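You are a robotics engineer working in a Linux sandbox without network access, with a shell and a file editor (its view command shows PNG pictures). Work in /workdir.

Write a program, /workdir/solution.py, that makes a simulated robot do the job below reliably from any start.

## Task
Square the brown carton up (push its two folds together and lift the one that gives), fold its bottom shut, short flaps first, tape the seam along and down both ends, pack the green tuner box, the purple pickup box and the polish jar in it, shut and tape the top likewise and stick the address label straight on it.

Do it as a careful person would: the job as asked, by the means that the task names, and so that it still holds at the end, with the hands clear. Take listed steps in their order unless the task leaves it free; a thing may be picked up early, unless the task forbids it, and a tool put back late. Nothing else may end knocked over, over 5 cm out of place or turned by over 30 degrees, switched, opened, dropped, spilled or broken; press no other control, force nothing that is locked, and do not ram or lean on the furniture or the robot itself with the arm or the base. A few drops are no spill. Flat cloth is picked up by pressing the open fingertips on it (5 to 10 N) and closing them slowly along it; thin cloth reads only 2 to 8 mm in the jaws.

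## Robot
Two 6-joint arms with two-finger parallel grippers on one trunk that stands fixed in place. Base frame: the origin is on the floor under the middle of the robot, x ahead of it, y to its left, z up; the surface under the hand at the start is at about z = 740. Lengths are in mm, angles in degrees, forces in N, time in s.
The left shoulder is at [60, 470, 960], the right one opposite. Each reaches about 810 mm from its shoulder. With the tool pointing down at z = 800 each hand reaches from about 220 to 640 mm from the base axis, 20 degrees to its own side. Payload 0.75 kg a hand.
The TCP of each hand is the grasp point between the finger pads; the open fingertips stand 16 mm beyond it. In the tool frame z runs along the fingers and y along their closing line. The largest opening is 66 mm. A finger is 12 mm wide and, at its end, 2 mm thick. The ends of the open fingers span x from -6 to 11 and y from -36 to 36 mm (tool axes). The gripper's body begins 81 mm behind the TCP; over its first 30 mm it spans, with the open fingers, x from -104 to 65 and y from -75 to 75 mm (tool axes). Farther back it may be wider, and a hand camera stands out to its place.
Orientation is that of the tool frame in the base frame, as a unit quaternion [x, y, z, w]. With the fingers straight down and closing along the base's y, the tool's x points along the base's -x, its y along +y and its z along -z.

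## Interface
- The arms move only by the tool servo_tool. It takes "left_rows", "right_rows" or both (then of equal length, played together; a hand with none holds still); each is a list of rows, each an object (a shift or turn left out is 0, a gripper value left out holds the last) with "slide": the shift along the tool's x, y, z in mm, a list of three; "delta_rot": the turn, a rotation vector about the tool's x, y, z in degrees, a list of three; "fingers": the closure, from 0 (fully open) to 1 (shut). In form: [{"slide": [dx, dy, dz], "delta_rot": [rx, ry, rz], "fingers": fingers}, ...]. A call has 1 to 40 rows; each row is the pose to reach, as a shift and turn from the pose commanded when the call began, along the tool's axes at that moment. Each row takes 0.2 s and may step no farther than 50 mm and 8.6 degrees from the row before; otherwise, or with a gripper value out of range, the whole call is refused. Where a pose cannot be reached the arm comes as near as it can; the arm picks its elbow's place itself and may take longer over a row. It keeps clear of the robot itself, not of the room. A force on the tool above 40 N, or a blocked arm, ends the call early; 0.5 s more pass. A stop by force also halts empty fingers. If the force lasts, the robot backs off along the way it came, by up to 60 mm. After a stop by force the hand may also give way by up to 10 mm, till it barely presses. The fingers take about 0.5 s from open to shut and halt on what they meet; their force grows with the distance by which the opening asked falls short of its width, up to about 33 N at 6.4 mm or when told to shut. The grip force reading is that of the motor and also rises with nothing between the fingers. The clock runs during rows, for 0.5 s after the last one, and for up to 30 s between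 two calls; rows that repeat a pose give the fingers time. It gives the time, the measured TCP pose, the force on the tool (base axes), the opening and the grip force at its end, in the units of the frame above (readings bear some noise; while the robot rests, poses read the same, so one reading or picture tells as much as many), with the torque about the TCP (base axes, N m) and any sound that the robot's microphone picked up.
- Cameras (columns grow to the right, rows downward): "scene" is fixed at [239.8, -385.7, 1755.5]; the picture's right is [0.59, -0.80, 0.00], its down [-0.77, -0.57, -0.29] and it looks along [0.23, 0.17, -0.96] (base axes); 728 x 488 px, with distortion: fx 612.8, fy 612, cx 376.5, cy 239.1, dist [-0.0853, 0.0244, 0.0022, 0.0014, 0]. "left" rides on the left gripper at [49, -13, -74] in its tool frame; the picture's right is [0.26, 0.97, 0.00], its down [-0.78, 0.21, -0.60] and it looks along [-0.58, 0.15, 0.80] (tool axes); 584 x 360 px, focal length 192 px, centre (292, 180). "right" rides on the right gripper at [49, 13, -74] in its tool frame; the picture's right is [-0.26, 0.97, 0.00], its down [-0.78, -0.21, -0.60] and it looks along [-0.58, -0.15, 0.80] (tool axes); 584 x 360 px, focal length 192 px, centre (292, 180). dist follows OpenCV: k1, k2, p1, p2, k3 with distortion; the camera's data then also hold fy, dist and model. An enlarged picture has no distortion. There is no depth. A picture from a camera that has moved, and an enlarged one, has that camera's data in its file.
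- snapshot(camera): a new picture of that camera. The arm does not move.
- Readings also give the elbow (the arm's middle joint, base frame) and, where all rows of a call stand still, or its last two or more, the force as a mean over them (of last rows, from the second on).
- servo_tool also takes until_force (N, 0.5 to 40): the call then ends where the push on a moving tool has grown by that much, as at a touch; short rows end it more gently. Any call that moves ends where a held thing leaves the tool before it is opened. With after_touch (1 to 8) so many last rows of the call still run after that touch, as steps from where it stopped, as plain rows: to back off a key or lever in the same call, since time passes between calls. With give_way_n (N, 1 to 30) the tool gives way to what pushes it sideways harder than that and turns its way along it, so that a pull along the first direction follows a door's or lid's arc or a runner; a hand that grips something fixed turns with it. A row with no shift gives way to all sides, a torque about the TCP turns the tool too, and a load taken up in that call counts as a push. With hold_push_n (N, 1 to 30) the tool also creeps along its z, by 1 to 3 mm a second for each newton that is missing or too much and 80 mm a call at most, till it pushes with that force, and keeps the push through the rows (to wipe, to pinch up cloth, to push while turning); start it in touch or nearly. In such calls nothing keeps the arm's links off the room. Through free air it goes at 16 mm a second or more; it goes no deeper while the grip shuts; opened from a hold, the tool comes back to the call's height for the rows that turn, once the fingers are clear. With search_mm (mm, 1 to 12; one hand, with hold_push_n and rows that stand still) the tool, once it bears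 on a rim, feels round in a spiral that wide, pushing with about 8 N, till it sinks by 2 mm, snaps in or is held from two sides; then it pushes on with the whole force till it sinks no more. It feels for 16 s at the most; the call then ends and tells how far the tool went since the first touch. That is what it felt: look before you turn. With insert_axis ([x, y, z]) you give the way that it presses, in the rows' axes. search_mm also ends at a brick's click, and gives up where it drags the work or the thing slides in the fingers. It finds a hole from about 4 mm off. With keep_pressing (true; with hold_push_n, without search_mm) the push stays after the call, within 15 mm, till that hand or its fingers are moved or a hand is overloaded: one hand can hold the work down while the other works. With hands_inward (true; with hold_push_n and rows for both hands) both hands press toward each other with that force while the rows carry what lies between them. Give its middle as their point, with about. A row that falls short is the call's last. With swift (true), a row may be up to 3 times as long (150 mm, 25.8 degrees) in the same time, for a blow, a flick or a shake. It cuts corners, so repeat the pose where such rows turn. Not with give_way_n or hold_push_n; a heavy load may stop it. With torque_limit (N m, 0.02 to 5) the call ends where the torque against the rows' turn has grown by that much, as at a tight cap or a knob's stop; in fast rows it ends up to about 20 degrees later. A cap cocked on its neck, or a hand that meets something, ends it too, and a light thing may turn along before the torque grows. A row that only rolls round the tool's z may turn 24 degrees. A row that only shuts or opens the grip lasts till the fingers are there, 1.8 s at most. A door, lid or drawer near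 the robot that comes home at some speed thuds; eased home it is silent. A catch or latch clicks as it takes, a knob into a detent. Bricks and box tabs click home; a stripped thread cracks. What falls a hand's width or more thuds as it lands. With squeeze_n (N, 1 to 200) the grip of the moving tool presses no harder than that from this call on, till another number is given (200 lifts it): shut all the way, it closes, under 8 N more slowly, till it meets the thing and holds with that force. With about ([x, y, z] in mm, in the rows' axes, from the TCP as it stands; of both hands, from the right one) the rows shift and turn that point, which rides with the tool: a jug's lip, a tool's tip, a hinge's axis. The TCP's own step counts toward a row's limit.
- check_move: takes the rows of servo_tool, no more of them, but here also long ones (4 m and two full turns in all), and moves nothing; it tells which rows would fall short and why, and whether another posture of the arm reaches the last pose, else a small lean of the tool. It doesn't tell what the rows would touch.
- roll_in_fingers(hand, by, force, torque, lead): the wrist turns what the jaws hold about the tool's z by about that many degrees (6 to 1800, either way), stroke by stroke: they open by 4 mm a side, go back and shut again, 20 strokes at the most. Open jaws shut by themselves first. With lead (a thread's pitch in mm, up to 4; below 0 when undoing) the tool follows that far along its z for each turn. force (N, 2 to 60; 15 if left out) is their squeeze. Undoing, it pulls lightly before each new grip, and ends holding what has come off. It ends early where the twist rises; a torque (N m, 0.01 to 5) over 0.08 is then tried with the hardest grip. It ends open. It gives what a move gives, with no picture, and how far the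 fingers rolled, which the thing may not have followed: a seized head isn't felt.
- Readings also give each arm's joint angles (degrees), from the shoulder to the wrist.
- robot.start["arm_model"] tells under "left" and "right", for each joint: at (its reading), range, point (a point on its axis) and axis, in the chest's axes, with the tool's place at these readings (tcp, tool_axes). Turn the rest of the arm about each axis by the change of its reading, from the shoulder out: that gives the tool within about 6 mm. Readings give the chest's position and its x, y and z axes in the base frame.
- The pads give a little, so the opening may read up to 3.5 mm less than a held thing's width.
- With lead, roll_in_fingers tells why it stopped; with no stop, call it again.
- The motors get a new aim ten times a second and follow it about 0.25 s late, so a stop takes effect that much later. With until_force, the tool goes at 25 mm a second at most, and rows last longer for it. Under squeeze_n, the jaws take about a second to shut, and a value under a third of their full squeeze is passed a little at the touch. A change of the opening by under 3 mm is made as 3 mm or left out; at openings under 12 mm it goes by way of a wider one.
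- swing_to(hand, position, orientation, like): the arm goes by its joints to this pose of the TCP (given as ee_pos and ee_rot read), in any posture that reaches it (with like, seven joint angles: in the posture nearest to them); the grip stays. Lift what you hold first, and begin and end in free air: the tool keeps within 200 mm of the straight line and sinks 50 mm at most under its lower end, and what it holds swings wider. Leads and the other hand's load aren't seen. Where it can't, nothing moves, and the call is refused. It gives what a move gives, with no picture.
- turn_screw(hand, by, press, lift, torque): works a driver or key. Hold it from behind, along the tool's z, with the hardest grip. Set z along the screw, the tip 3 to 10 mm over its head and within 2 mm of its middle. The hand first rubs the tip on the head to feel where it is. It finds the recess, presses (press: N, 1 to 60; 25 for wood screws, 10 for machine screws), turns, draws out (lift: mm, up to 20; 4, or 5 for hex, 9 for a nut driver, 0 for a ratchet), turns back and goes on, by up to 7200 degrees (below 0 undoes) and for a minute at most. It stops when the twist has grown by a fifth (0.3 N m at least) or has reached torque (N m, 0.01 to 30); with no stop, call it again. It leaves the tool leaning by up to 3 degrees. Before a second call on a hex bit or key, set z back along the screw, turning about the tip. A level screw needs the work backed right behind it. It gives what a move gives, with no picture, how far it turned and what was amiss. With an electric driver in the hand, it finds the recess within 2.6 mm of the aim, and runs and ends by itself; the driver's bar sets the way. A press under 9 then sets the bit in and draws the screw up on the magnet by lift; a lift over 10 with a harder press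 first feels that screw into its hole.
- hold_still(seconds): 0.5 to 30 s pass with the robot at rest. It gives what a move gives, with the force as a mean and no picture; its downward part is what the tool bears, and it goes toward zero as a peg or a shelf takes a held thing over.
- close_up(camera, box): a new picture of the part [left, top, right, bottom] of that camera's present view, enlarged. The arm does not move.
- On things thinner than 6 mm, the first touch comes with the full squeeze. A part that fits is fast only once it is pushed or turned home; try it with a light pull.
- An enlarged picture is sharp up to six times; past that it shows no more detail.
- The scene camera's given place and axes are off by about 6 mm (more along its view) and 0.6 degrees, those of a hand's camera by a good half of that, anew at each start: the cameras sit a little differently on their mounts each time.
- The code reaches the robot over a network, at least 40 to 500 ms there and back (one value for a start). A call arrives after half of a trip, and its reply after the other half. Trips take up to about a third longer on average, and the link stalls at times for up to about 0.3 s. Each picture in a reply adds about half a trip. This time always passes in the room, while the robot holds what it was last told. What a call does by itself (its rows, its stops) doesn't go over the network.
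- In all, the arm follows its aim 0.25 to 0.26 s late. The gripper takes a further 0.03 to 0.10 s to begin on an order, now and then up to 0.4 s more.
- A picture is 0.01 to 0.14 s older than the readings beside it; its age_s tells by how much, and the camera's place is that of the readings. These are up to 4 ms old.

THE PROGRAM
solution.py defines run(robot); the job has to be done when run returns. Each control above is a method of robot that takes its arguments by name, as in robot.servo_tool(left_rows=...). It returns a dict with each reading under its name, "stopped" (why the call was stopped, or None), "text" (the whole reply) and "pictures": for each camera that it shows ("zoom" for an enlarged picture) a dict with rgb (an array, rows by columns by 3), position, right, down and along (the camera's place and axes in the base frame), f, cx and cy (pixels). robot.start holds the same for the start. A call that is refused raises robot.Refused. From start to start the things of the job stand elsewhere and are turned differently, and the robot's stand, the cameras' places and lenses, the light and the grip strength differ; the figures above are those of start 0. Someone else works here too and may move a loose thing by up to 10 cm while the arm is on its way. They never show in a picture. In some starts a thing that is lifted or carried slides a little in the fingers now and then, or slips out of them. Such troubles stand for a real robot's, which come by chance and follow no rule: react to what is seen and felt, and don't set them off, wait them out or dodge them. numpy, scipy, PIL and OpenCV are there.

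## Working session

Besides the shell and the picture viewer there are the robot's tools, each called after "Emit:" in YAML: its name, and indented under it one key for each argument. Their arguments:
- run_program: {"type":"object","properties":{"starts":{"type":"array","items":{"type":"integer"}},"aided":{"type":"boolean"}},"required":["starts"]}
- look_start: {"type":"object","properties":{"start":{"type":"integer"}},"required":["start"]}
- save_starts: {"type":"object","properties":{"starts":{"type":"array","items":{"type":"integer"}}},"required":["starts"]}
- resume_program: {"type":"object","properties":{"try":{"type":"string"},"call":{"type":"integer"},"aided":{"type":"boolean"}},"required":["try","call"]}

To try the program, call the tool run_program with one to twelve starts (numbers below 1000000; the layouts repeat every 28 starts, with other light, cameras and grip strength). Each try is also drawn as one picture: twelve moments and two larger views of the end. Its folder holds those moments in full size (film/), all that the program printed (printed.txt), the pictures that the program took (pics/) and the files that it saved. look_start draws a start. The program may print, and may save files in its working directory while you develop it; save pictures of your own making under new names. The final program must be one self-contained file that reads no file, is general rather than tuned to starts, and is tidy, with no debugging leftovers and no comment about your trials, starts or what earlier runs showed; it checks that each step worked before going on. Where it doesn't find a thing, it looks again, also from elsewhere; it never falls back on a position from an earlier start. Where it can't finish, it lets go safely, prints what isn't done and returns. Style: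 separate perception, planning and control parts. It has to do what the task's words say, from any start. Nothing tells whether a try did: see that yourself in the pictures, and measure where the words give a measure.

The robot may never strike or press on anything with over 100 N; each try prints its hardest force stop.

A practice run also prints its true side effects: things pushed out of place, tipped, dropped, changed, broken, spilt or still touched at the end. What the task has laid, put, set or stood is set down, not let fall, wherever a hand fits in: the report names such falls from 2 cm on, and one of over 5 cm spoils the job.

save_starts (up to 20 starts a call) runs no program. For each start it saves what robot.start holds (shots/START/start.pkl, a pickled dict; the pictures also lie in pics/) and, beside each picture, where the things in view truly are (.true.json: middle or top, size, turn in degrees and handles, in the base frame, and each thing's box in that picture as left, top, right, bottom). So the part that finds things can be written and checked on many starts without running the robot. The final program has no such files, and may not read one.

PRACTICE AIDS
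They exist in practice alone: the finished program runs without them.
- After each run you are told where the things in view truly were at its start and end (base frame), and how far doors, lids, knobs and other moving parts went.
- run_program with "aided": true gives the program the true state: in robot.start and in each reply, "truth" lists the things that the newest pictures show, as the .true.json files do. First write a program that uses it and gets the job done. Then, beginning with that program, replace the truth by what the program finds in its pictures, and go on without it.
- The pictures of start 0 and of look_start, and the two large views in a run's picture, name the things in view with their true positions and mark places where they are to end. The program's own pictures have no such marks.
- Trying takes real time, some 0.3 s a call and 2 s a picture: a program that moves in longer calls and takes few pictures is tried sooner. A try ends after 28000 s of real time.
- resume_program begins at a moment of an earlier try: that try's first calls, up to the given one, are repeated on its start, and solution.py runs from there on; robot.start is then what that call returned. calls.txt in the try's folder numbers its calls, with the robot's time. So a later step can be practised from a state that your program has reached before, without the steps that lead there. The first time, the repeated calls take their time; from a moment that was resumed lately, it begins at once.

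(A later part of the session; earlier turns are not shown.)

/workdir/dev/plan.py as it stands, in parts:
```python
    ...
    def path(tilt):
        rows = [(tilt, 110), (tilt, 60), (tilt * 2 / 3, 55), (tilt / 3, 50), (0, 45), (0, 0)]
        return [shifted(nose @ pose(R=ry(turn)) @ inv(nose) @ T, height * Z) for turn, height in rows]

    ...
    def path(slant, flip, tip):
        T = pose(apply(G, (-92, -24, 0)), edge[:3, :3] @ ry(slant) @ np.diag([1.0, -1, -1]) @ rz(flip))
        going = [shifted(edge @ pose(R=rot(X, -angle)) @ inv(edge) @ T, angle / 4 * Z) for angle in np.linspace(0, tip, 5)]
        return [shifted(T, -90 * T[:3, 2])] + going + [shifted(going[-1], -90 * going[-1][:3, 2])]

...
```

View /workdir/runs/117_start425/film.png

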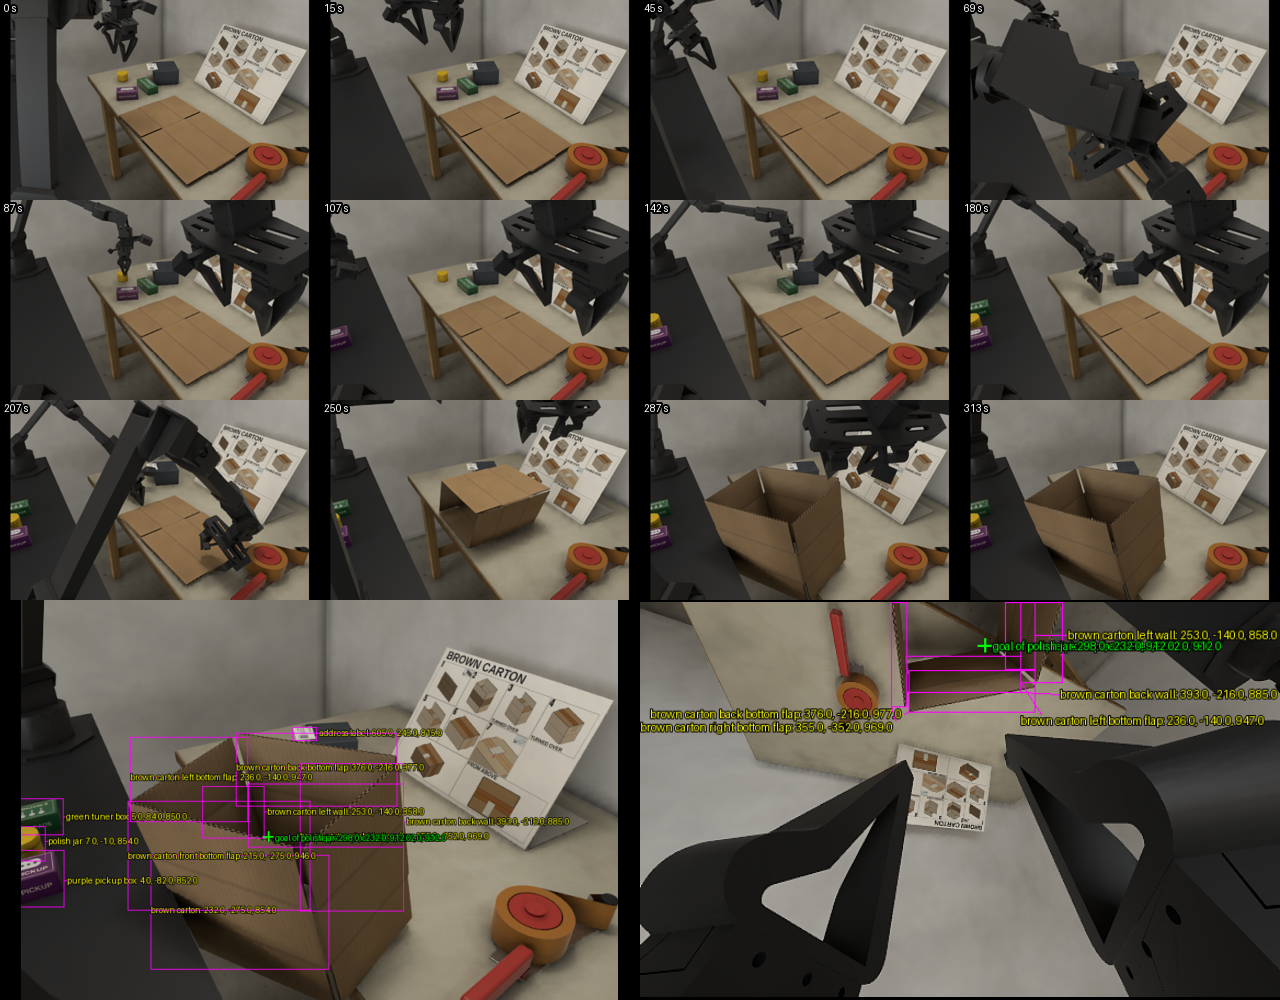

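View /workdir/runs/117_start431/film.png

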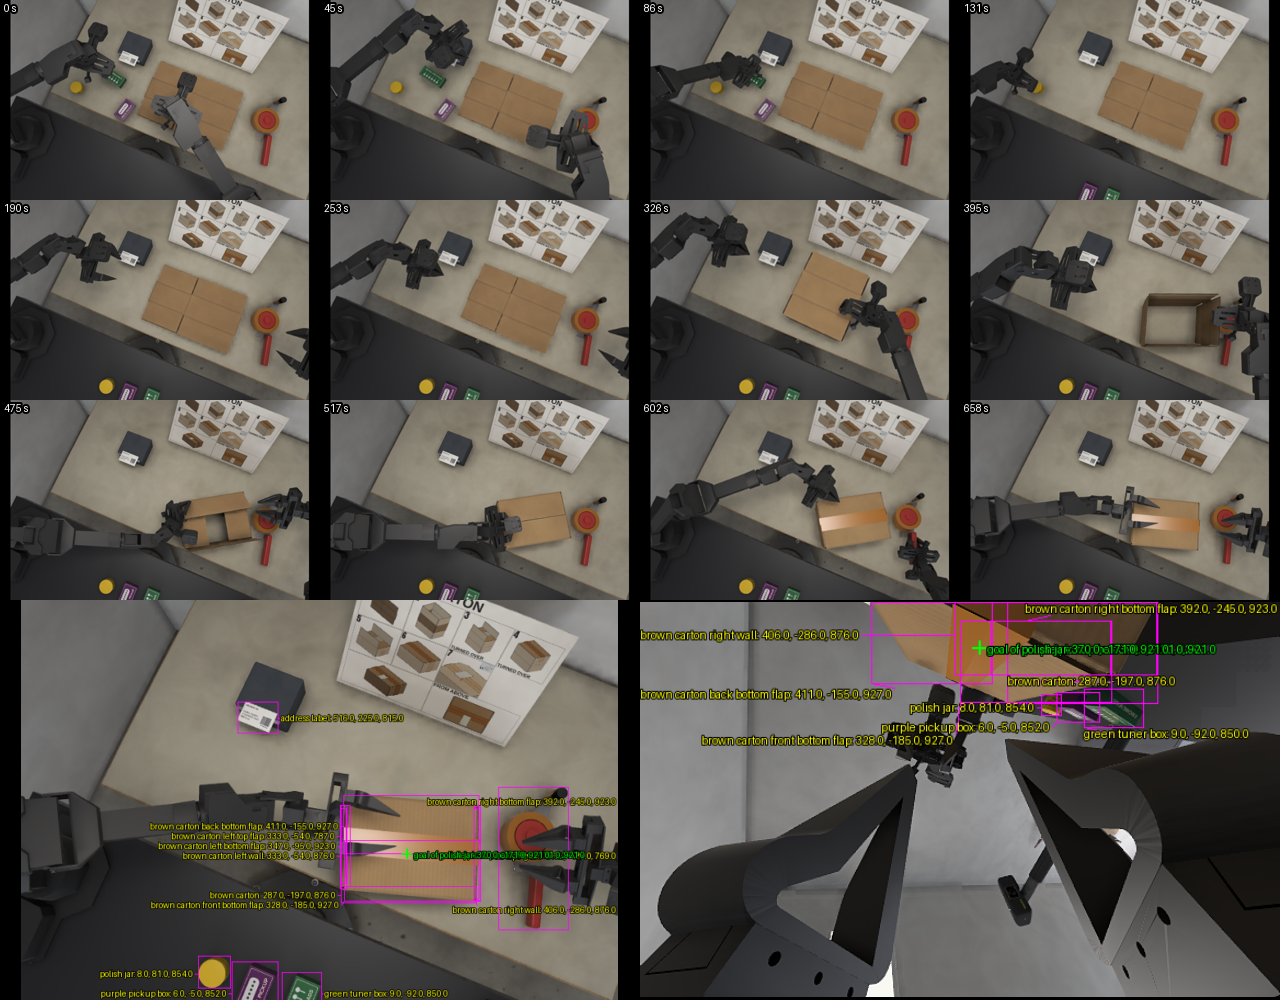

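View /workdir/runs/117_start435/film.png

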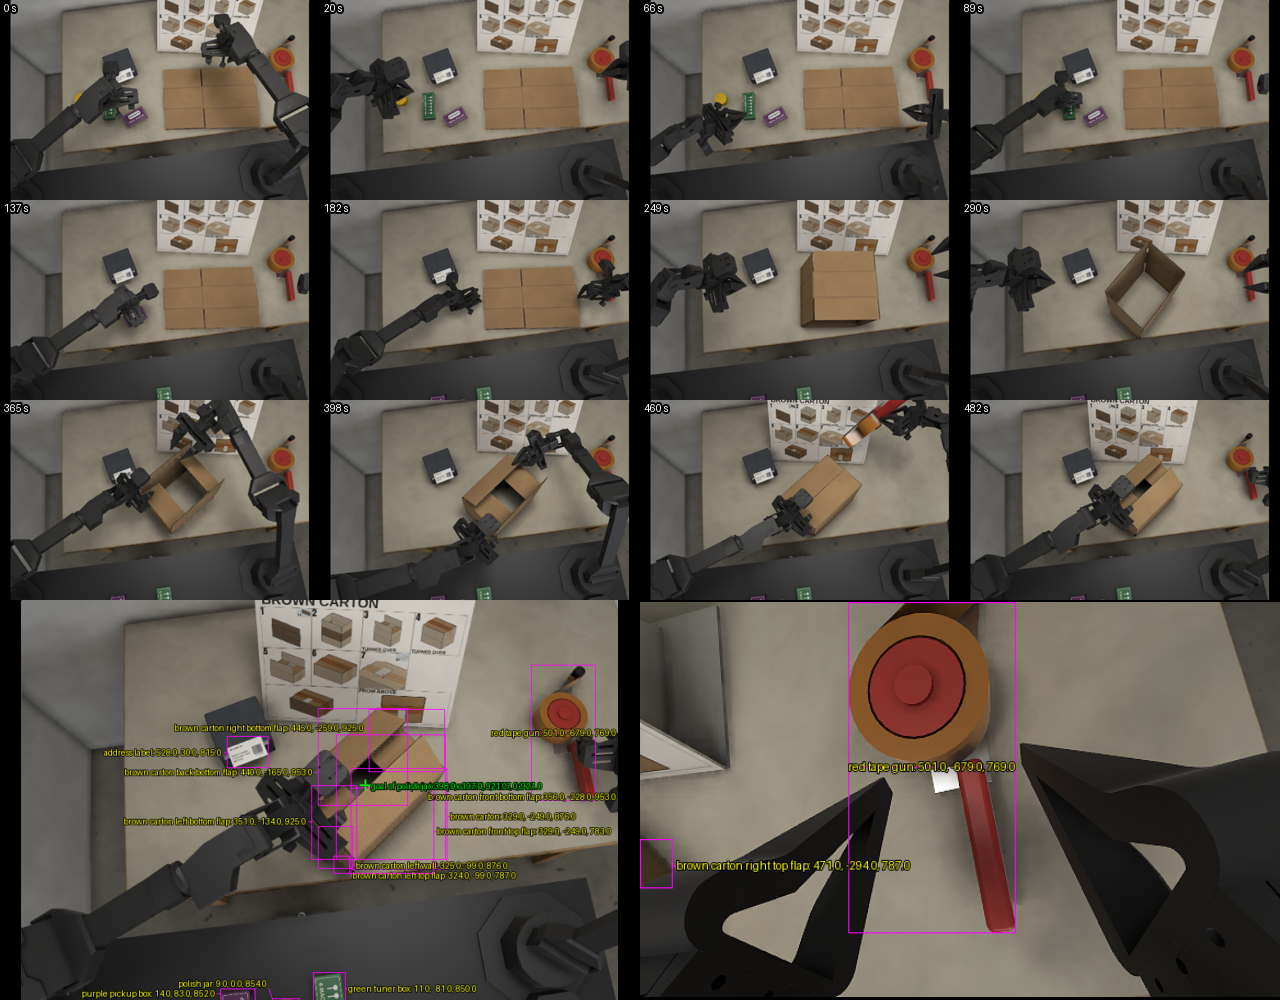

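```bash
cd /workdir && grep -n '^def \|^class \|^    def ' solution.py | awk -F'[(:]' '{printf "%s:%s  ", $1, $2}' | sed 's/def //g; s/  */ /g'; echo; grep -n 'not to be seen\|cannot reach' solution.py
```

```text
26:vec 30:unit 35:rot 39:rotvec 43:from_rotvec 47:pose 55:inv 59:apply 63:shifted 67:aim 74:blend 79:gap 88:rz 93:ry 98:links 109:forward 113:postures 137:margin 141:posture 149:line 155:class Trouble 159:follow 171:nearest 178: miss 191:torques 207:refined 214:route 222:lattice 226:cuboid 230:cylinder 235:place 239:heading 243:wrapped 251:wall_frames 262:hinge_height 266:carton_solids 279:lying_frame 285:class Carton 291: __init__ 295: base 299: frame 304: seam 308: flap 311: hinge 317: solids 320: parts 324: blocks 342:finger_points 354:hand_points 359:class Block 362: __init__ 365: distance 370: corners 374:standing_block 384:column 388:arm_blocks 395:direction 399:level 404:leaning 424:hull 428:sample 433:class View 436: __init__ 454: pose 459: from_tool 465: project 470: cover 479: hide 482: hide_robot 489: table_tones 498: score 515: outline 539: edges 560:between 564:class Optics 567: __init__ 572:class Model 575: __init__ 581: measure 601:fit 625:fingertip_parts 631:class Thing 637: __init__ 642: frame 646: blocks 649: parts 653:class Item 656: __init__ 660: lay 668:class Gun 675: __init__ 680: middle 685: stands 688: lay 698:things_of_the_job 710:search 738:locate 751:locate_leaflet 761:shown_area 771:locate_fallen 782:locate_tumbled 793:search_carton 809:fit_carton 817:fit_gun 819: gun_frame 822: parts 832:fit_label 839:tape_shown 851:tape_is_whole 858:class Sight 861: __init__ 864: view 880: find_mounts 885: calibrate 902:clearance 908:ease 921:way_round 927: free 934: steps 938: passable 947: length 963:looking 969:bearing 973:shortfall 978:strain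 982:best 993:grasps_of 1001:item_points 1005:way_up 1011:above 1016:pick_cost 1020:plan_drawing 1024: room 1027: cost 1037:jaws_level 1043:stop_pose 1049:notch_pose 1056:lying 1060:edge_points 1064:room_for 1075:stop_cost 1081:overbend_cost 1087:squarings 1095:plan_flat 1099: cost 1109:plan_sliding 1115:plan_swivelling 1117: cost 1126:tipped 1136:tipping_pose 1142:tipping_path 1147:standing 1151:plan_tipping 1153: cost 1164:fingertip_pose 1169:reaching 1174:on_flap 1179:flap_pose 1187:fold_stages 1194:flap_block 1199:short_fold_cost 1223:spreading 1229:body_block 1233:crease_torque 1238:lever_pose 1243:left_push 1248:low_pinch 1254:back_flap_path 1261:back_flap_cost 1268:high_pinch 1274:front_flap_path 1279:front_flap_cost 1285:plan_spreading 1289: cost 1300:holding_cost 1306:pin_path 1311:plan_pin 1314: cost 1323:plan_high_pinch 1326: cost 1360:gun_grasps 1367:plan_gun 1371:plan_laying 1376: path 1380: cost 1387:plan_toppling 1393: path 1398: cost 1406:swinging 1412:plan_righting 1414: cheapest 1418: ways 1428:gun_pose 1435:gun_path 1439:bent_strain 1448:tape_cost 1452:pressing_cost 1456:plan_steadying 1462: cost 1472:plan_work 1474: cost 1490:carrying 1498:turning_over 1511:carrying_path 1518:plan_turning 1524: hand_cost 1530: plan 1548:wall_blocks 1553:packed_frame 1558:packing_path 1562:packing_cost 1567:packings 1584:label_pose 1590:peeling_path 1594:laying_path 1602:label_place 1606:plan_label 1610: taking 1614: laying 1619: plan 1632:plan_dabbing 1636: cost 1648:class Arm 1651: __init__ 1661: q 1665: at 1669: goal 1673: lag 1676: stay 1680: order 1687: orders 1696:class Rig 1699: __init__ 1706: take 1715: goal 1718: at 1721: play 1726: drive 1759: recover 1770: move 1774: touch 1785: both 1790: grip 1793: swing 1807: lower 1811: trim 1832:class Job 1835: __init__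 1844: carton 1847: blocks 1850: travel 1873: holds 1876: carry 1891: look_at 1900: look_for 1909: find_fallen 1918: see 1925: survey 1947: pick 1981: draw_clear 1993: lift 2004: release 2010: put 2020: store 2034: clear_table 2043: face 2051: watch 2056: see_carton 2075: follow_carton 2085: slide 2107: slide_flat 2118: slide_back 2127: lift_fold 2165: bend_corners 2179: square_up 2190: stand_up 2221: take_flap 2243: leave_flap 2248: take_right 2269: spread 2274: open_flap 2282: pull_square 2290: move_to_work 2301: turn_flap 2306: fold_right 2314: press_down 2322: ease_off 2328: pin_right 2342: fold_left 2362: bend_back 2379: take_over 2394: hand_over 2408: flatten 2426: fold_long 2438: close_flaps 2450: fold_flaps 2478: spot_gun 2482: find_gun 2490: right_gun 2504: topple_gun 2515: hoist_gun 2532: pick_gun 2551: take_gun 2560: return_gun 2575: see_gun 2589: heard 2592: roll 2603: roller 2606: feel_wall 2617: start_tape 2632: climb_on 2642: climb_off 2658: end_tape 2676: hold_seam 2686: steady 2695: lay_tape 2716: tape 2730: turn_over 2760: set_in 2782: pack 2802: see_label 2805: take_label 2831: dab 2837: label 2870: let_go 2889:run 
146:    raise Trouble('the %s hand cannot reach' % hand)
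184:        raise Trouble('the %s hand cannot reach' % hand)
1907:        raise Trouble('the %s is not to be seen' % thing.name)
1936:            raise Trouble('the flat carton is not to be seen')
2073:        raise Trouble('the carton is not to be seen')
2488:        raise Trouble('the tape gun is not to be seen')
2587:        raise Trouble('the tape gun is not to be seen in the hand')
```

```bash
cd /workdir && sed -n '155,190p;809,831p;1126,1162p;1490,1546p' solution.py
```

```text
class Trouble(Exception):
    """A step that did not work."""


def follow(hand, path, q):
    """The joint angles along a path for an arm that begins at q; None where it is out of reach."""
    out = []
    for T in path:
        qs = postures(hand, T)
        if not qs:
            return None
        q = min(qs, key=lambda c: np.abs(c - q)[3:].sum())
        out.append(q)
    return np.array(out)


def nearest(hand, T, q):
    """The joint angles, not far from q, that give a pose; where it is just out of reach, those that come nearest to it."""
    low, high = np.maximum(LOW + 0.3, (-180, -180, 17, -180, -180, -180)), HIGH - 0.3
    exact = min(postures(hand, T), key=lambda c: np.abs(c - q)[3:].sum(), default=None)
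    if exact is not None and (exact >= low).all() and (exact <= high).all() and np.abs(exact - q).max() < 90:
        return exact

    def miss(v):
        D = inv(T) @ forward(hand, v)
        return np.concatenate([apply(D, (0, 0, 16)) - (0, 0, 16), 3 * rotvec(D[:3, :3]), 0.02 * (v - q)])

    found = least_squares(miss, np.clip(q, low + 0.1, high - 0.1), bounds=(low, high), max_nfev=30)
    if np.linalg.norm(found.fun[:6]) > 60:
        raise Trouble('the %s hand cannot reach' % hand)
    return found.x


STIFFNESS = vec(2.5, 5.0, 4.0, 1.0, 1.5, 0.5)


def fit_carton(views, guess, flaps=3.0):
    """The carton that best matches the views, near a guess whose flaps' angles are known that well; and how well it does."""
    lying = guess.z == Carton.LYING
    model = Model(guess.parts, guess.values, [25, 25, 10, 15 if lying else 4 if guess.z == Carton.BOTTOM_UP else 1, *np.broadcast_to(flaps, 4)], views)
    fit([model], (20, 14, 9, 6, 4, 3, 3))
    return Carton(model.values, guess.z), model.agreement if model.seen > 40 else 0.0


def fit_gun(views, hand, grasp):
    """How the hand, at this pose, holds the tape gun; and how well the views agree with that."""
    def gun_frame(v):
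        return hand @ pose(v[:3], from_rotvec(v[3:])) @ inv(grasp)

    def parts(v):
        return {'red': [apply(gun_frame(v), HANDLE)], 'brown': [apply(gun_frame(v), s) for s in (ROLL, STRIP, ON_ROLLER)]}

    models = [Model(parts, (0, 0, 0, 0, swing, 0), (6, 4, 6, 2, 8, 2), views) for swing in (0, -7, 7)]
    for model in models:
        fit([model], (9, 6, 4, 3, 3))
    model = max(models, key=lambda m: m.seen)
    return inv(gun_frame(model.values)) @ hand, model.agreement if model.seen > 15 else 0.0


def tipped(F, W, angle):
    """The frame in the middle of the carton, turned as the lying one's base, while it is tipped up from F and taken to W."""
    share = min(1.0, angle / 60)
    share *= share * (3 - 2 * share)
    a, late = np.radians(angle), np.radians(max(angle, 60))
    ahead = share * (88.5 * np.sin(late) - 136.5 * np.cos(late) - 88.5)
    height = 136.5 * np.sin(a) + 88.5 * np.cos(a) + 2 * np.sin(2 * a) + min(2, angle / 3)
    return blend(F, W, share) @ pose((ahead, 0, height), ry(angle))


def tipping_pose(F, W, angle, grasp, back=0.0, turn=0.0):
    """A hand on a short bottom flap; grasp gives its side, the offset along it, the fingers' slope and their roll."""
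    side, offset, slope, roll = grasp
    return tipped(F, W, angle) @ pose((-108 - back, side * (LENGTH + CARD) / 2, offset), level(0, slope + turn, roll))


def tipping_path(F, W, grasp):
    return ([tipping_pose(F, W, 0, grasp, 60)] + [tipping_pose(F, W, a, grasp) for a in range(0, 91, 10)]
            + [tipping_pose(F, W, 90, grasp, 25, -10), tipping_pose(F, W, 90, grasp, 52, -20)])


def standing(spot, z=Carton.BOTTOM_UP):
    return Carton((*spot, 90, 0, 0, 0, 0), z)


def plan_tipping(F, blocks):
    """Where the right hand stands the carton up, and by which grasp."""
    def cost(option):
        spot, grasp = option
        path = tipping_path(F, place(*spot), grasp)
        return (shortfall(max(ease('right', path, 0), ease('right', path, 1)), 20, 3) + shortfall(clearance(path, blocks + [TOP], 46), 20, 5)
                + shortfall(room[spot], 40, 20) + abs(spot[1] + 150) / 500 + abs(spot[2] - 45) / 200)

    room = {spot: room_for(standing(spot), blocks) for spot in ((390, -170, 40), (390, -230, 40), (390, -230, 20), (360, -230, 40), (350, -230, 20))}
    grasps = [(side, offset, slope, 0) for side in (1, -1) for offset in (-20, 15, 50) for slope in (5, 12, 20, 28)]
    return best([(spot, grasp) for spot in room for grasp in grasps], cost, 'stand the carton up', 8)

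def carrying(M, hand, slope, roll):
    """A hand's open fingertips on an end wall; M is the carton's balance point, with z toward its open top."""
    inward = -SIDE[hand] * X
    R = level(heading(inward), slope, roll)
    edge = 6 * np.clip(4 * R[:, 0] @ inward, -1, 1) * level(heading(inward), 0, roll)[:, 0]
    return M @ fingertip_pose(edge - 123.5 * inward, R, inward)


def turning_over(start, middle, end, sense):
    """The carton's balance point as it is slid, lifted, rolled over and lowered, with the hands' shares of their first and last slope.

    Sloping fingertips hardly grip, so they are level whenever the carton is high.
    """
    turned = middle @ pose(R=rot(X, 180))
    under = shifted(turned, (start[2, 3] - turned[2, 3]) * Z)
    rows = [(blend(start, under, t), 0.7 * t - 1, 0) for t in np.linspace(0, 1, 21)]
    rows += [(blend(under, turned, t), 0.3 * t - 0.3, 0) for t in np.linspace(0, 1, 9)[1:]]
    rows += [(middle @ pose(R=rot(X, sense * a)), 0, 0) for a in np.linspace(180, 0, 33)[1:]]
    return rows + [(blend(middle, shifted(end, 30 * Z), t), 0, t) for t in np.linspace(0, 1, 13)[1:]] + [(end, 0, 1)]


def carrying_path(rows, hand, first, last, roll):
    """The pose that a hand comes from, its poses on the carton, and the pose that it leaves to."""
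    path = [carrying(M, hand, a * first + b * last, roll) for M, a, b in rows]
    ends = [shifted(path[i], 45 * Z + 20 * SIDE[hand] * rows[i][0][:3, 0]) for i in (0, -1)]
    return ends[:1] + path + ends[1:]


def plan_turning(carton, blocks):
    """The carton's way as it is turned over, and each hand's first slope, last slope and roll."""
    start = carton.frame @ pose(R=rot(X, 180)) @ BALANCE
    outline = apply(inv(BALANCE), edge_points(carton_solids(pose(), 90, [0] * 4, [90] * 4)))
    body = Block(inv(BALANCE) @ pose((0, 0, 41.5)), (247, 177, 190))

    def hand_cost(rows, hand, grasp):
        path = carrying_path(rows, hand, *grasp)
        own = min(body.distance(apply(inv(rows[i][0]) @ path[k], BODY)).min() for i, k in ((0, 1), (-1, -2)))
        return (shortfall(max(ease(hand, path, flip) for flip in (0, 1)), 20, 3) + shortfall(own, 20, 8)
                + shortfall(clearance(path, blocks + [TOP]), 25, 8) + grasp[0] / 200 + grasp[1] / 30)

    def plan(spot, sense):
        rows = turning_over(start, place(*spot[:2], spot[2] + 90, 948), standing(spot, Carton.TOP_UP).frame @ BALANCE, sense)
        total, grasps = shortfall(min(b.distance(apply(M, outline)).min() for b in blocks for M, _, _ in rows[8::4]), 25, 8), {}
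        for hand in HANDS if total < 8 else ():
            offered = sorted([(a, b, roll) for a in (10, 30, 50) for b in (12, 20) for roll in (0, 180)],
                             key=lambda g: hand_cost(rows[::8] + rows[-1:], hand, g))
            cost, grasps[hand] = min((hand_cost(rows, hand, g), g) for g in offered[:3])
            total += cost
        return total, spot, rows, grasps

    return best([plan(spot, sense) for spot in TURNING_SPOTS for sense in (1, -1)], lambda p: p[0], 'turn the carton over', 12)[1:]


TURNING_SPOTS = [(430, -200, 12), (430, -140, 12), (390, -200, 12), (390, -140, 12), (390, -250, 12), (360, -220, 12)]
FLOOR = TABLE + 8.3
PACKING = {'polish jar': -58, 'green tuner box': 48, 'purple pickup box': 48}
```

```bash
cd /workdir && sed -n '1850,1890p;2043,2106p;2179,2220p;2551,2588p;2695,2759p;2889,2901p' solution.py
```

```text
    def travel(self, hand, T, fingers=None, then=(), without=()):
        """Takes a hand round the obstacles to a pose from which it can go on through the poses in then."""
        rig, other = self.rig, HANDS[hand == 'left']
        path = [T] + route(T, then, 60, 15)
        flip = int(min(ease(hand, path, 1), 12) > min(ease(hand, path, 0), 12) + 2)
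        qs = postures(hand, T) or postures(hand, shifted(T, 60 * direction(bearing(hand, T[:3, 3]) + 180))) or [rig.arm[hand].want] * 2
        q, arm = nearest(hand, T, qs[flip]), rig.arm[hand]
        blocks = self.blocks(*without) + arm_blocks(other, rig.arm[other].q)
        for attempt in range(3):
            way = way_round(hand, arm.want, q, blocks, self.held[hand], attempt)
            stop = rig.drive({hand: way}, None if fingers is None else {hand: fingers}, push={hand: np.zeros(3)})['stopped']
            if not stop and not (arm.in_step and np.linalg.norm(arm.lag) < 14):
                rig.swing(hand, q)
            slipped = stop and 'left the tool' in stop
            if slipped:
                self.lost = arm.at[:3, 3]
            if np.abs(arm.q - q).max() < 12:
                return
            arm.stay()
            if not slipped:
                rig.move(hand, shifted(arm.goal, 40 * Z))
        raise Trouble('the %s arm does not get through' % hand)

    def holds(self, hand, width):
        return max(width - 6, 0.8) < self.rig.arm[hand].width < width + 4

    def carry(self, hand, thing, width, T, then, onward=()):
        """Takes a held thing to a pose, and slowly through the onward ones. Tells whether it got there; else finds where it has fallen."""
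        self.lost = self.rig.at(hand)[:3, 3]
        self.travel(hand, T, then=then, without=[thing.name])
        if onward and self.holds(hand, width):
            self.lost = onward[-1][:3, 3]
            if self.rig.move(hand, *onward, mm=12, deg=2)['stopped'] and self.holds(hand, width):
                self.rig.move(hand, onward[-1], mm=8, deg=1.5)
        if self.holds(hand, width):
            return True
        self.release(hand, 0)
        thing.z = SHELF if PLATFORM.distance(vec(*self.lost[:2], SHELF)) < 1 else TABLE
        self.find_fallen(hand, thing, self.lost[:2])
        return False

    def face(self, hand, azimuth, down, avoid=()):
        """Takes a hand to where its camera sees the carton, as nearly along this way as there is room."""
        middle, blocks = self.carton.frame[:3, 3], self.blocks() + list(avoid)
        options = [(looking(hand, middle, azimuth + a, down + b, 500 + c), abs(a) / 50 + abs(b) / 30 + abs(c) / 200)
                   for a in (-30, -15, 0, 15, 30) for b in (-10, 0, 10) for c in (-120, -60, 0, 60, 120)]
        T, _ = best(options, lambda o: o[1] + strain(hand, o[:1]) + shortfall(clearance(o[:1], blocks), 60, 30), 'watch the carton')
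        self.travel(hand, T)

    def watch(self, *hands):
        """Takes hands out of the way, to where they see the carton from their own side."""
        for hand in hands:
            self.face(hand, -80 * SIDE[hand], 42)

    def see_carton(self, flaps=3.0, others=()):
        """Finds the carton anew, and tells whether it is where it was thought to be; others are what else it may be like."""
        before, free = self.carton, [h for h in HANDS if h not in self.busy]
        for attempt in range(3):
            if attempt == 1:
                self.watch(*free)
            views = [self.look_at(h, before.frame[:3, 3], 450) if attempt == 2 and h in free else self.sight.view(h) for h in HANDS]
            views += [self.sight.view('scene')]
            carton, agreement = fit_carton(views, before, flaps)
            if agreement < 0.7:
                views = [view for view in views if view.camera not in self.busy]
                guess = max((search_carton(views, c, 144, 35) for c in (before, *others)), key=lambda c: shown_area(views, c))
                carton, agreement = max((fit_carton(views, c, flaps) for c in (before, guess)), key=lambda pair: pair[1])
            if agreement > 0.55:
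                self.things['carton'], self.views = carton, views
                shift, turn = gap(carton.frame, before.frame)
                return attempt == 0 and shift < 20 and turn < 10
        raise Trouble('the carton is not to be seen')

    def follow_carton(self, *hiding):
        """Sees how far the carton has given way to the hands, which stay on it; gives how well the views agree with its shape."""
        views = [self.sight.view(camera) for camera in HANDS + ('scene',)]
        for view in views:
            view.hide(hiding)
        carton, agreement = fit_carton(views, self.carton, 8.0 if self.carton.values[4:].min() < 80 else 2.0)
        if agreement > 0.6:
            self.carton.values[:4] = carton.values[:4]
        return agreement

    def slide(self, F, grasps):
        """Presses on the carton with the hands that have a grasp, and slides it to a place; tells whether it is seen there."""
        rig, here, pressed = self.rig, self.carton.base, {}
        press = -(3 if self.carton.z == Carton.LYING else 8) * Z
        self.watch('left')
        for hand, grasp in grasps.items():
            self.travel(hand, above(here @ grasp), float(hand == 'left'), [here @ grasp])
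            if hand == 'right' and not self.see_carton():
                return False
            rig.move(hand, shifted(here @ grasp, 10 * Z), mm=20)
            rig.touch(hand, -Z, 24, 3)
            pressed[hand] = inv(here) @ rig.goal(hand)
            rig.move(hand, rig.goal(hand), push=press)
        shares = np.linspace(0, 1, max(len(line(here @ g, F @ g, 8, 2)) for g in pressed.values()) + 1)[1:]
        rig.play({h: [blend(here, F, t) @ g for t in shares] for h, g in pressed.items()})
        rig.play({h: [F @ g] for h, g in pressed.items()}, push={h: press + 2.5 * unit(((F - here) @ g)[:3, 3] + 1e-6) for h, g in pressed.items()})
        for hand, grasp in grasps.items():
            rig.move(hand, shifted(F @ grasp, 20 * Z), above(F @ grasp), push=0 * Z)
        self.carton.values[:3] = (*F[:2, 3], heading(F[:, 0]))
        self.watch(*grasps)
        return self.see_carton()

    def square_up(self):
        for attempt in range(TRIES + 2):
            if self.carton.values[3] < 12:
                self.slide_flat()
            self.lift_fold(min(3 + 3 * attempt, 12))
            self.watch('right', 'left')
            self.see_carton(others=[lying(self.carton.base, a) for a in (2, 25, 50, 70, 90)])
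            if self.carton.values[3] > 62:
                return
        raise Trouble('the carton would not open')

    def stand_up(self):
        """Takes the squared carton by a short flap and stands it up, its bottom on top."""
        rig = self.rig
        for _ in range(TRIES):
            if self.carton.values[3] < 60:
                self.square_up()
            hand, (spot, grasp) = 'right', plan_tipping(self.carton.base, self.blocks('carton'))
            W = place(*spot)
            path = tipping_path(self.carton.base, W, grasp)
            self.face('left', -80, 42, [b for T in path[::3] for b in arm_blocks(hand, posture(hand, T))])
            self.travel(hand, shifted(path[0], 90 * Z), 0.3, path)
            if not self.see_carton():
                continue
            F, corner = self.carton.base, self.carton.values[3]
            lean = -(grasp[1] + 88.5) / np.tan(np.radians(corner)) * F[:3, 1]
            before, astride = (shifted(tipping_pose(F, W, 0, grasp, back), lean) for back in (60, 0))
            rig.move(hand, shifted(before, 60 * Z), before, astride, mm=12)
            rig.grip(hand, 1)
            if self.holds(hand, CARD):
                rig.move(hand, tipping_pose(F, W, 0, grasp), mm=6)
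                rig.play({hand: [tipping_pose(F, W, a, grasp) for a in np.arange(2.5, 91, 2.5)]})
                self.things['carton'] = Carton((*spot[:2], spot[2] + 6, 82, 0, 0, 0, 0), Carton.BOTTOM_UP)
            rig.grip(hand, 0.3)
            rig.move(hand, *([before] if self.carton.z == Carton.LYING else path[-2:]), mm=12)
            self.watch(hand)
            skewed = [Carton((*spot[:2], spot[2] + 90 - a, a, 0, 0, 0, 0), Carton.BOTTOM_UP) for a in (54, 68)]
            self.see_carton(others=skewed + [lying(blend(F, W, k), 80) for k in (0, 1)])
            if self.carton.z == Carton.BOTTOM_UP:
                return
        raise Trouble('the carton could not be stood up')

    def take_gun(self, U):
        """Brings the tape gun to the carton's right end; gives the frame in which it lay."""
        found, path = [], gun_path(U, TAPE_START + TAPE_OVER + TAPE_MIDDLE + TAPE_ALONG)
        for _ in range(TRIES):
            found.append(self.pick_gun())
            if self.carry('right', self.things['tape gun'], GUN_WIDTH, gun_pose(U, *GUN_SHOWN[0]), path):
                return found[0]
        raise Trouble('the tape gun keeps slipping')

    def return_gun(self, home):
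        gun = self.things['tape gun']
        for _ in range(TRIES):
            first, *path, T = plan_laying(home, self.on_gun)
            if self.carry('right', gun, GUN_WIDTH, first, path + [T], path):
                self.put('right', T, 0.2)
                self.rig.move('right', shifted(T, 110 * Z))
                gun.values, gun.z = vec(*home[:2, 3], heading(home[:, 0])), TABLE
                self.see('right', gun)
            shift, turn = gap(gun.frame, home)
            if shift < 22 and turn < 14:
                return
            self.pick_gun()
        raise Trouble('the tape gun could not be put back')

    def see_gun(self, U):
        """Shows the gun to the cameras beside the carton's right end, to learn how it lies in the fingers."""
        rig = self.rig
        for row in GUN_SHOWN:
            rig.move('right', gun_pose(U, *row, self.on_gun), mm=15)
            views = [self.sight.view(camera) for camera in ('left', 'scene')]
            for view in views:
                view.hide(self.carton.solids, 3)
            grasp, agreement = fit_gun(views, rig.at('right'), self.on_gun)
            if agreement > 0.35:
                self.on_gun = grasp
                return
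        raise Trouble('the tape gun is not to be seen in the hand')

    def lay_tape(self):
        """Draws a strip from the right end wall to the left one. The left hand stays on the seam till the tape holds it."""
        rig, U = self.rig, self.carton.seam
        steadying = plan_steadying(self.carton, self.blocks('carton'))
        if 'left' not in self.busy:
            self.hold_seam()
        home = self.take_gun(U)
        self.see_gun(U)
        self.climb_on(self.start_tape(U))
        self.steady(*steadying)
        self.roll(U, TAPE_ALONG[:1])
        self.follow_carton(apply(rig.at('right') @ inv(self.on_gun), ROLL), apply(rig.at('right') @ inv(self.on_gun), STRIP))
        self.end_tape(self.climb_off(self.carton.seam))
        self.busy.remove('left')
        rig.move('left', shifted(rig.goal('left'), 50 * Z), push=0 * Z)
        try:
            self.return_gun(home)
        except Trouble as trouble:
            self.flaws.append('putting the tape gun back (%s)' % trouble)
            self.let_go()

    def tape(self):
        """Tapes the seam, till the cameras see the tape all along it and down both ends."""
        self.watch('right')
        self.see_carton()
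        for _ in range(3):
            self.lay_tape()
            for hand in HANDS:
                self.face(hand, heading(-SIDE[hand] * self.carton.seam[:3, 0]), 32)
            self.see_carton(1.0)
            if tape_is_whole(self.views, self.carton):
                return
            self.slide_back()
        self.flaws.append('the tape was not seen all along a seam and down both of its ends')

    def turn_over(self):
        """Takes the carton between both hands, rolls it over and sets it down on its bottom."""
        rig = self.rig
        for _ in range(TRIES):
            spot, rows, grasps = plan_turning(self.carton, self.blocks('carton'))
            for hand in HANDS:
                path = carrying_path(rows, hand, *grasps[hand])
                self.travel(hand, path[0], 0, path[1:])
            if self.see_carton(1.0):
                break
        start = self.carton.frame @ pose(R=rot(X, 180)) @ BALANCE
        rows = [(blend(start, rows[0][0], min(1, i / 20)) @ inv(rows[0][0]) @ M, a, b) for i, (M, a, b) in enumerate(rows)]
        paths = {h: carrying_path(rows, h, *grasps[h])[1:-1] for h in HANDS}
        inward = {h: np.array([-SIDE[h] * M[:3, 0] for M, _, _ in rows]) for h in HANDS}
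        rig.both(*(shifted(paths[h][0], -16 * inward[h][0]) for h in HANDS), mm=15)
        rig.both(*(paths[h][0] for h in HANDS), mm=4)
        rig.play({h: paths[h][:1] * 4 for h in HANDS}, push={h: SQUEEZE * inward[h][0] for h in HANDS})
        for a, b in ((1, 21), (21, 29), (29, 61), (61, 73)):
            rig.play({h: paths[h][a:b] for h in HANDS}, push={h: SQUEEZE * inward[h][a:b] for h in HANDS}, loose=True)
        for height in (22, 14, 7, 1, -4):
            rig.both(*(shifted(paths[h][-1], height * Z) for h in HANDS), mm=4, loose=True)
            if sum(rig.arm[h].lag[2] for h in HANDS) < -12:
                break
        ends = {h: shifted(rig.goal(h), -rig.arm[h].lag[2] * Z) for h in HANDS}
        rig.both(*(shifted(ends[h], -12 * inward[h][-1]) for h in HANDS), mm=3, push=dict.fromkeys(HANDS, 0 * Z), loose=True)
        rig.both(*(shifted(ends[h], -20 * inward[h][-1] + 45 * Z) for h in HANDS), mm=15)
        self.things['carton'] = standing(spot, Carton.TOP_UP)
        self.watch(*HANDS)
        self.see_carton()

def run(robot):
    job = Job(robot)
    for i, (step, _) in enumerate(STEPS):
        try:
            step(job)
        except (Trouble, ValueError, robot.Refused) as trouble:
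            job.flaws.append('%s (%s)' % (', '.join(words for _, words in STEPS[i:]), trouble))
            try:
                job.let_go()
            except (Trouble, robot.Refused) as other:
                job.flaws.append('letting go (%s)' % other)
            break
    print('Not done: ' + '; '.join(job.flaws) if job.flaws else 'The carton is packed, taped and labelled.')
```

```bash
cd /workdir && python3 - <<'E'
import glob,cv2,numpy as np,os
def sheet(sel,name,n=4):
    ims=[]
    for f in sel:
        im=cv2.resize(cv2.imread(f),(440,280),interpolation=cv2.INTER_AREA); im=np.ascontiguousarray((255*(im/255.)**0.8).astype(np.uint8))
        cv2.putText(im,f.split('/')[1][-3:]+' '+os.path.basename(f)[:5],(3,14),0,0.5,(0,255,255),1); ims.append(im)
    ims+=[0*ims[0]]*(-len(ims)%n)
    cv2.imwrite(name,np.vstack([np.hstack(ims[i:i+n]) for i in range(0,len(ims),n)]))
G=lambda s:sorted(glob.glob('runs/117_start%d/pics/*.png'%s))
sheet(G(425)[-16:],'tmp/a.jpg'); sheet(G(435)[-12:],'tmp/b.jpg')
E
tail -32 runs/117_start425/calls.txt | tr '\n' ';'; echo; tail -25 runs/117_start431/calls.txt | tr '\n' ';'; echo; tail -30 runs/117_start435/calls.txt | tr '\n' ';'; echo; sed -n 1,60p mk.py; sed -n 1,80p dev/dbg.py
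```

```text
111 249.7 s snapshot;112 250.1 s snapshot;113 250.4 s snapshot;114 253.0 s servo_tool;115 261.0 s servo_tool;116 261.2 s snapshot;117 261.5 s snapshot;118 261.9 s snapshot;119 265.9 s servo_tool;120 267.5 s servo_tool;121 270.0 s servo_tool;122 278.0 s servo_tool;123 279.9 s servo_tool;124 281.9 s servo_tool;125 286.3 s servo_tool;126 286.5 s snapshot;127 286.8 s snapshot;128 287.2 s snapshot;129 291.8 s servo_tool;130 292.7 s servo_tool;131 293.0 s snapshot;132 293.3 s snapshot;133 293.7 s snapshot;134 297.7 s servo_tool;135 297.9 s snapshot;136 303.2 s servo_tool;137 303.5 s snapshot;138 303.8 s snapshot;139 306.6 s servo_tool;140 309.2 s servo_tool;141 310.6 s servo_tool;142 313.1 s servo_tool;
315 605.8 s servo_tool;316 607.5 s servo_tool;317 608.7 s servo_tool;318 608.9 s snapshot;319 614.6 s servo_tool;320 621.9 s servo_tool;321 622.0 s snapshot;322 622.3 s snapshot;323 622.6 s snapshot;324 631.4 s servo_tool;325 634.7 s servo_tool;326 634.9 s snapshot;327 635.2 s snapshot;328 635.5 s snapshot;329 637.3 s servo_tool;330 639.0 s servo_tool;331 640.5 s servo_tool;332 643.0 s servo_tool;333 644.0 s servo_tool;334 645.0 s servo_tool;335 646.7 s servo_tool;336 651.2 s servo_tool;337 653.7 s servo_tool;338 655.0 s servo_tool;339 657.5 s servo_tool;
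211 422.5 s servo_tool;212 429.0 s servo_tool;213 429.3 s snapshot;214 429.7 s snapshot;215 430.0 s snapshot;216 438.2 s servo_tool;217 438.6 s snapshot;218 440.5 s servo_tool;219 441.6 s servo_tool;220 443.0 s servo_tool;221 444.4 s servo_tool;222 447.5 s servo_tool;223 455.0 s servo_tool;224 456.1 s servo_tool;225 456.4 s snapshot;226 456.8 s snapshot;227 458.9 s servo_tool;228 459.2 s snapshot;229 459.5 s snapshot;230 461.5 s servo_tool;231 461.8 s snapshot;232 462.1 s snapshot;233 463.8 s servo_tool;234 466.3 s servo_tool;235 468.8 s servo_tool;236 475.4 s servo_tool;237 476.9 s servo_tool;238 478.3 s servo_tool;239 479.6 s servo_tool;240 481.8 s servo_tool;
#!/usr/bin/env python3
"""mk.py stage,stage,... [extra files] [@try_start:stage] [-v] -> solution.py"""
import sys,glob,pickle,base64
files='base shape eye find geo plan job dbg'.split(); res=None; tail=''
for a in sys.argv[2:]:
    if a.startswith('@'): res=a[1:].split(':')
    elif '=' in a:
        n,st=a.split('='); tail+='BY_START[%r]=%r\n'%(tuple(pickle.load(open('/workdir/shots/%s/start.pkl'%n,'rb'))['left_ee_pos']),st.split(','))
    elif a=='-v': tail+='VERBOSE=True\n'
    else: files.append(a)
src='\n\n'.join(open('/workdir/dev/'+a+'.py').read() for a in files)+'\nSTAGES=%r\n'%sys.argv[1].split(',')+tail
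if res:
    t,s=res[0].split('_'); d='/workdir/runs/%03d_start%s'%(int(t),s); best=None
    with open(d+'/states.pkl','rb') as f:
        try:
            while True:
                st=pickle.load(f)
                if st['name']==res[1].rstrip('1') and not (best and res[1].endswith('1')): best=st
        except EOFError: pass
    print('resume',d,'state n',best['n'],'first call',open(d+'/calls.txt').readline().strip())
    src+='RESUME=%r\n'%base64.b64encode(pickle.dumps(best))
open('/workdir/solution.py','w').write(src)
compile(src,'solution.py','exec')
import pickle, time, sys, builtins, base64, traceback
np.set_printoptions(precision=1, suppress=True, linewidth=200)
_log=open('log.txt','w')
def print(*a,**k):
    builtins.print(*a,**k,file=_log); _log.flush()
def I(v): return ','.join('%d'%round(x) for x in v)
BY_START={}; RESUME=None; STAGES=[]; TRUTH={}; JOB=None; VERBOSE=False
_notes=open('notes.txt','w')
_states=open('states.pkl','wb')
STOPS_SEEN=[]
class Proxy:
    def __init__(s,robot): s._r=robot; s.start=robot.start; s.n=0; s.Refused=getattr(robot,'Refused',KeyError)
    def __getattr__(s,k):
        f=getattr(s._r,k)
        def g(*a,**kw):
            r=f(*a,**kw); s.n+=1
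            t=r.get('truth',[]); t=t if isinstance(t,list) else t.get('things',[])
            for x in t: TRUTH[x['name'].replace('brown carton ','').replace(' flap','')]=dict(x,n=s.n)
            if r.get('stopped'):
                print('   !%d %s'%(s.n,r['stopped'][:230]),'<',' '.join(f.name for f in traceback.extract_stack()[::-1][2:8] if f.name not in('g','_d','drive','play','move')))
                if 'force' in r['stopped']:
                    STOPS_SEEN.append(s.n)
                    if len([n for n in STOPS_SEEN if n>s.n-12])==4: raise Trouble('dev: force stops')
            for l in r['text'].split('\n'):
                if l.startswith('heard'): (l.replace('rip','').replace('snap','').strip(', ')!='heard:') and print('   ',s.n,l[:60])
                elif k in('servo_tool','swing_to') and l.strip() and not re.match(r'(left|right)(_| joints allow)|t:|chest|stop',l): print('   note',s.n,l[:200])
            return r
        return g
def truth(tag='',fresh=True,cam='scene'):
    n0=JOB.rig.robot.n-(0 if fresh else 6)
    if fresh: JOB.rig.robot.snapshot(camera=cam)
    T={k:t for k,t in TRUTH.items() if t['n']>n0}; g=lambda n: '%d'%T[n]['now'] if n in T else '-'; o=[]
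    if 'brown carton' in T: t=T['brown carton']; o.append('C %s y%s t%s'%(I(t['centre']),t.get('yaw'),t.get('tilt')))
    o.append('wall '+(g('right wall') if 'right wall' in T else g('left wall')))
    for e in ('bottom','top'):
        v=[g('%s %s'%(k,e)) for k in ('left','right','front','back')]
        if any(x not in '-0' for x in v): o.append(e[0].upper()+'lrfb '+','.join(v))
    print('     ~',tag,'; '.join(o))
def show(tag='',*hands):
    rig=JOB.rig; r=rig.reply; s='[%s] #%d t=%.0f'%(tag,rig.robot.n,r['t'])
    for h in hands or HANDS:
        A=rig.arm[h]
        s+=' | %s %s lag %s F %s w %.0f'%(h[0].upper(),I(apply(A.at,(0,0,16))),I(A.lag),I(A.force),A.width)+(' q '+I(A.q) if margin(A.q)<15 or A.q[2]<45 else '')
    print(s)
def zoom(P,half,cam='scene'):
    v=JOB.sight.view(cam); u=v.project(np.asarray(P,float)); T=v.pose(); h=max(30,half*v.f[0]/max(30,(P-T[:3,3])@T[:3,2])); H,W=v.rgb.shape[:2]; h=min(h,H/2); w=h*W/H
    x,y=np.clip(u[0],w,W-w),np.clip(u[1],h,H-h); JOB.rig.robot.close_up(camera=cam,box=[int(x-w),int(y-h),int(x+w),int(y+h)])
TRUE={'tape gun':'red tape gun','flat carton':'brown carton'}
def err(t):
    x=TRUTH.get(TRUE.get(t.name,t.name))
    if x is None or t.values is None: return '?'
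    p=np.array(x['centre'][:2],float); y=x['yaw']+(90 if t.name in('flat carton','label feeder') else 0)
    if t.name=='tape gun': p=p+(rz(y)@vec(36,8,0))[:2]
    return I([*(t.values[:2]-p),0 if 'jar' in t.name else wrapped(t.values[2]-y,180)])
_locate=locate
def locate(views,thing,middle,reach):
    ok=_locate(views,thing,middle,reach)
    if not ok or VERBOSE: print('   locate #%d'%JOB.rig.robot.n,thing.name,ok,err(thing))
    return ok
def dump(name):
    j=JOB; d={k:v for k,v in j.__dict__.items() if k not in('rig','sight','things','views')}
    import io
    st=dict(name=name,n=j.rig.robot.n,arms={h:a.__dict__ for h,a in j.rig.arm.items()},optics=j.sight.optics.__dict__,things={k:(t.values,t.z) for k,t in j.things.items()},job=freeze(d),truth=TRUTH)
    pickle.dump(st,_states); _states.flush()
def freeze(x):
    if isinstance(x,dict): return {k:freeze(v) for k,v in x.items()}
    if isinstance(x,list): return [freeze(v) for v in x]
    if type(x).__name__ in('Block','Carton'): return ('obj',type(x).__name__,x.__dict__)
    return x
def thaw(x):
    if isinstance(x,dict): return {k:thaw(v) for k,v in x.items()}
    if isinstance(x,list): return [thaw(v) for v in x]
    if isinstance(x,tuple) and len(x)==3 and isinstance(x[0],str) and x[0]=='obj':
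        o=object.__new__(globals()[x[1]]); o.__dict__.update(x[2]); return o
    return x
def restore(robot,st):
    global JOB
    JOB=j=Job(Proxy(robot))
    if st:
        for h in HANDS: j.rig.arm[h].__dict__.update(st['arms'][h])
```

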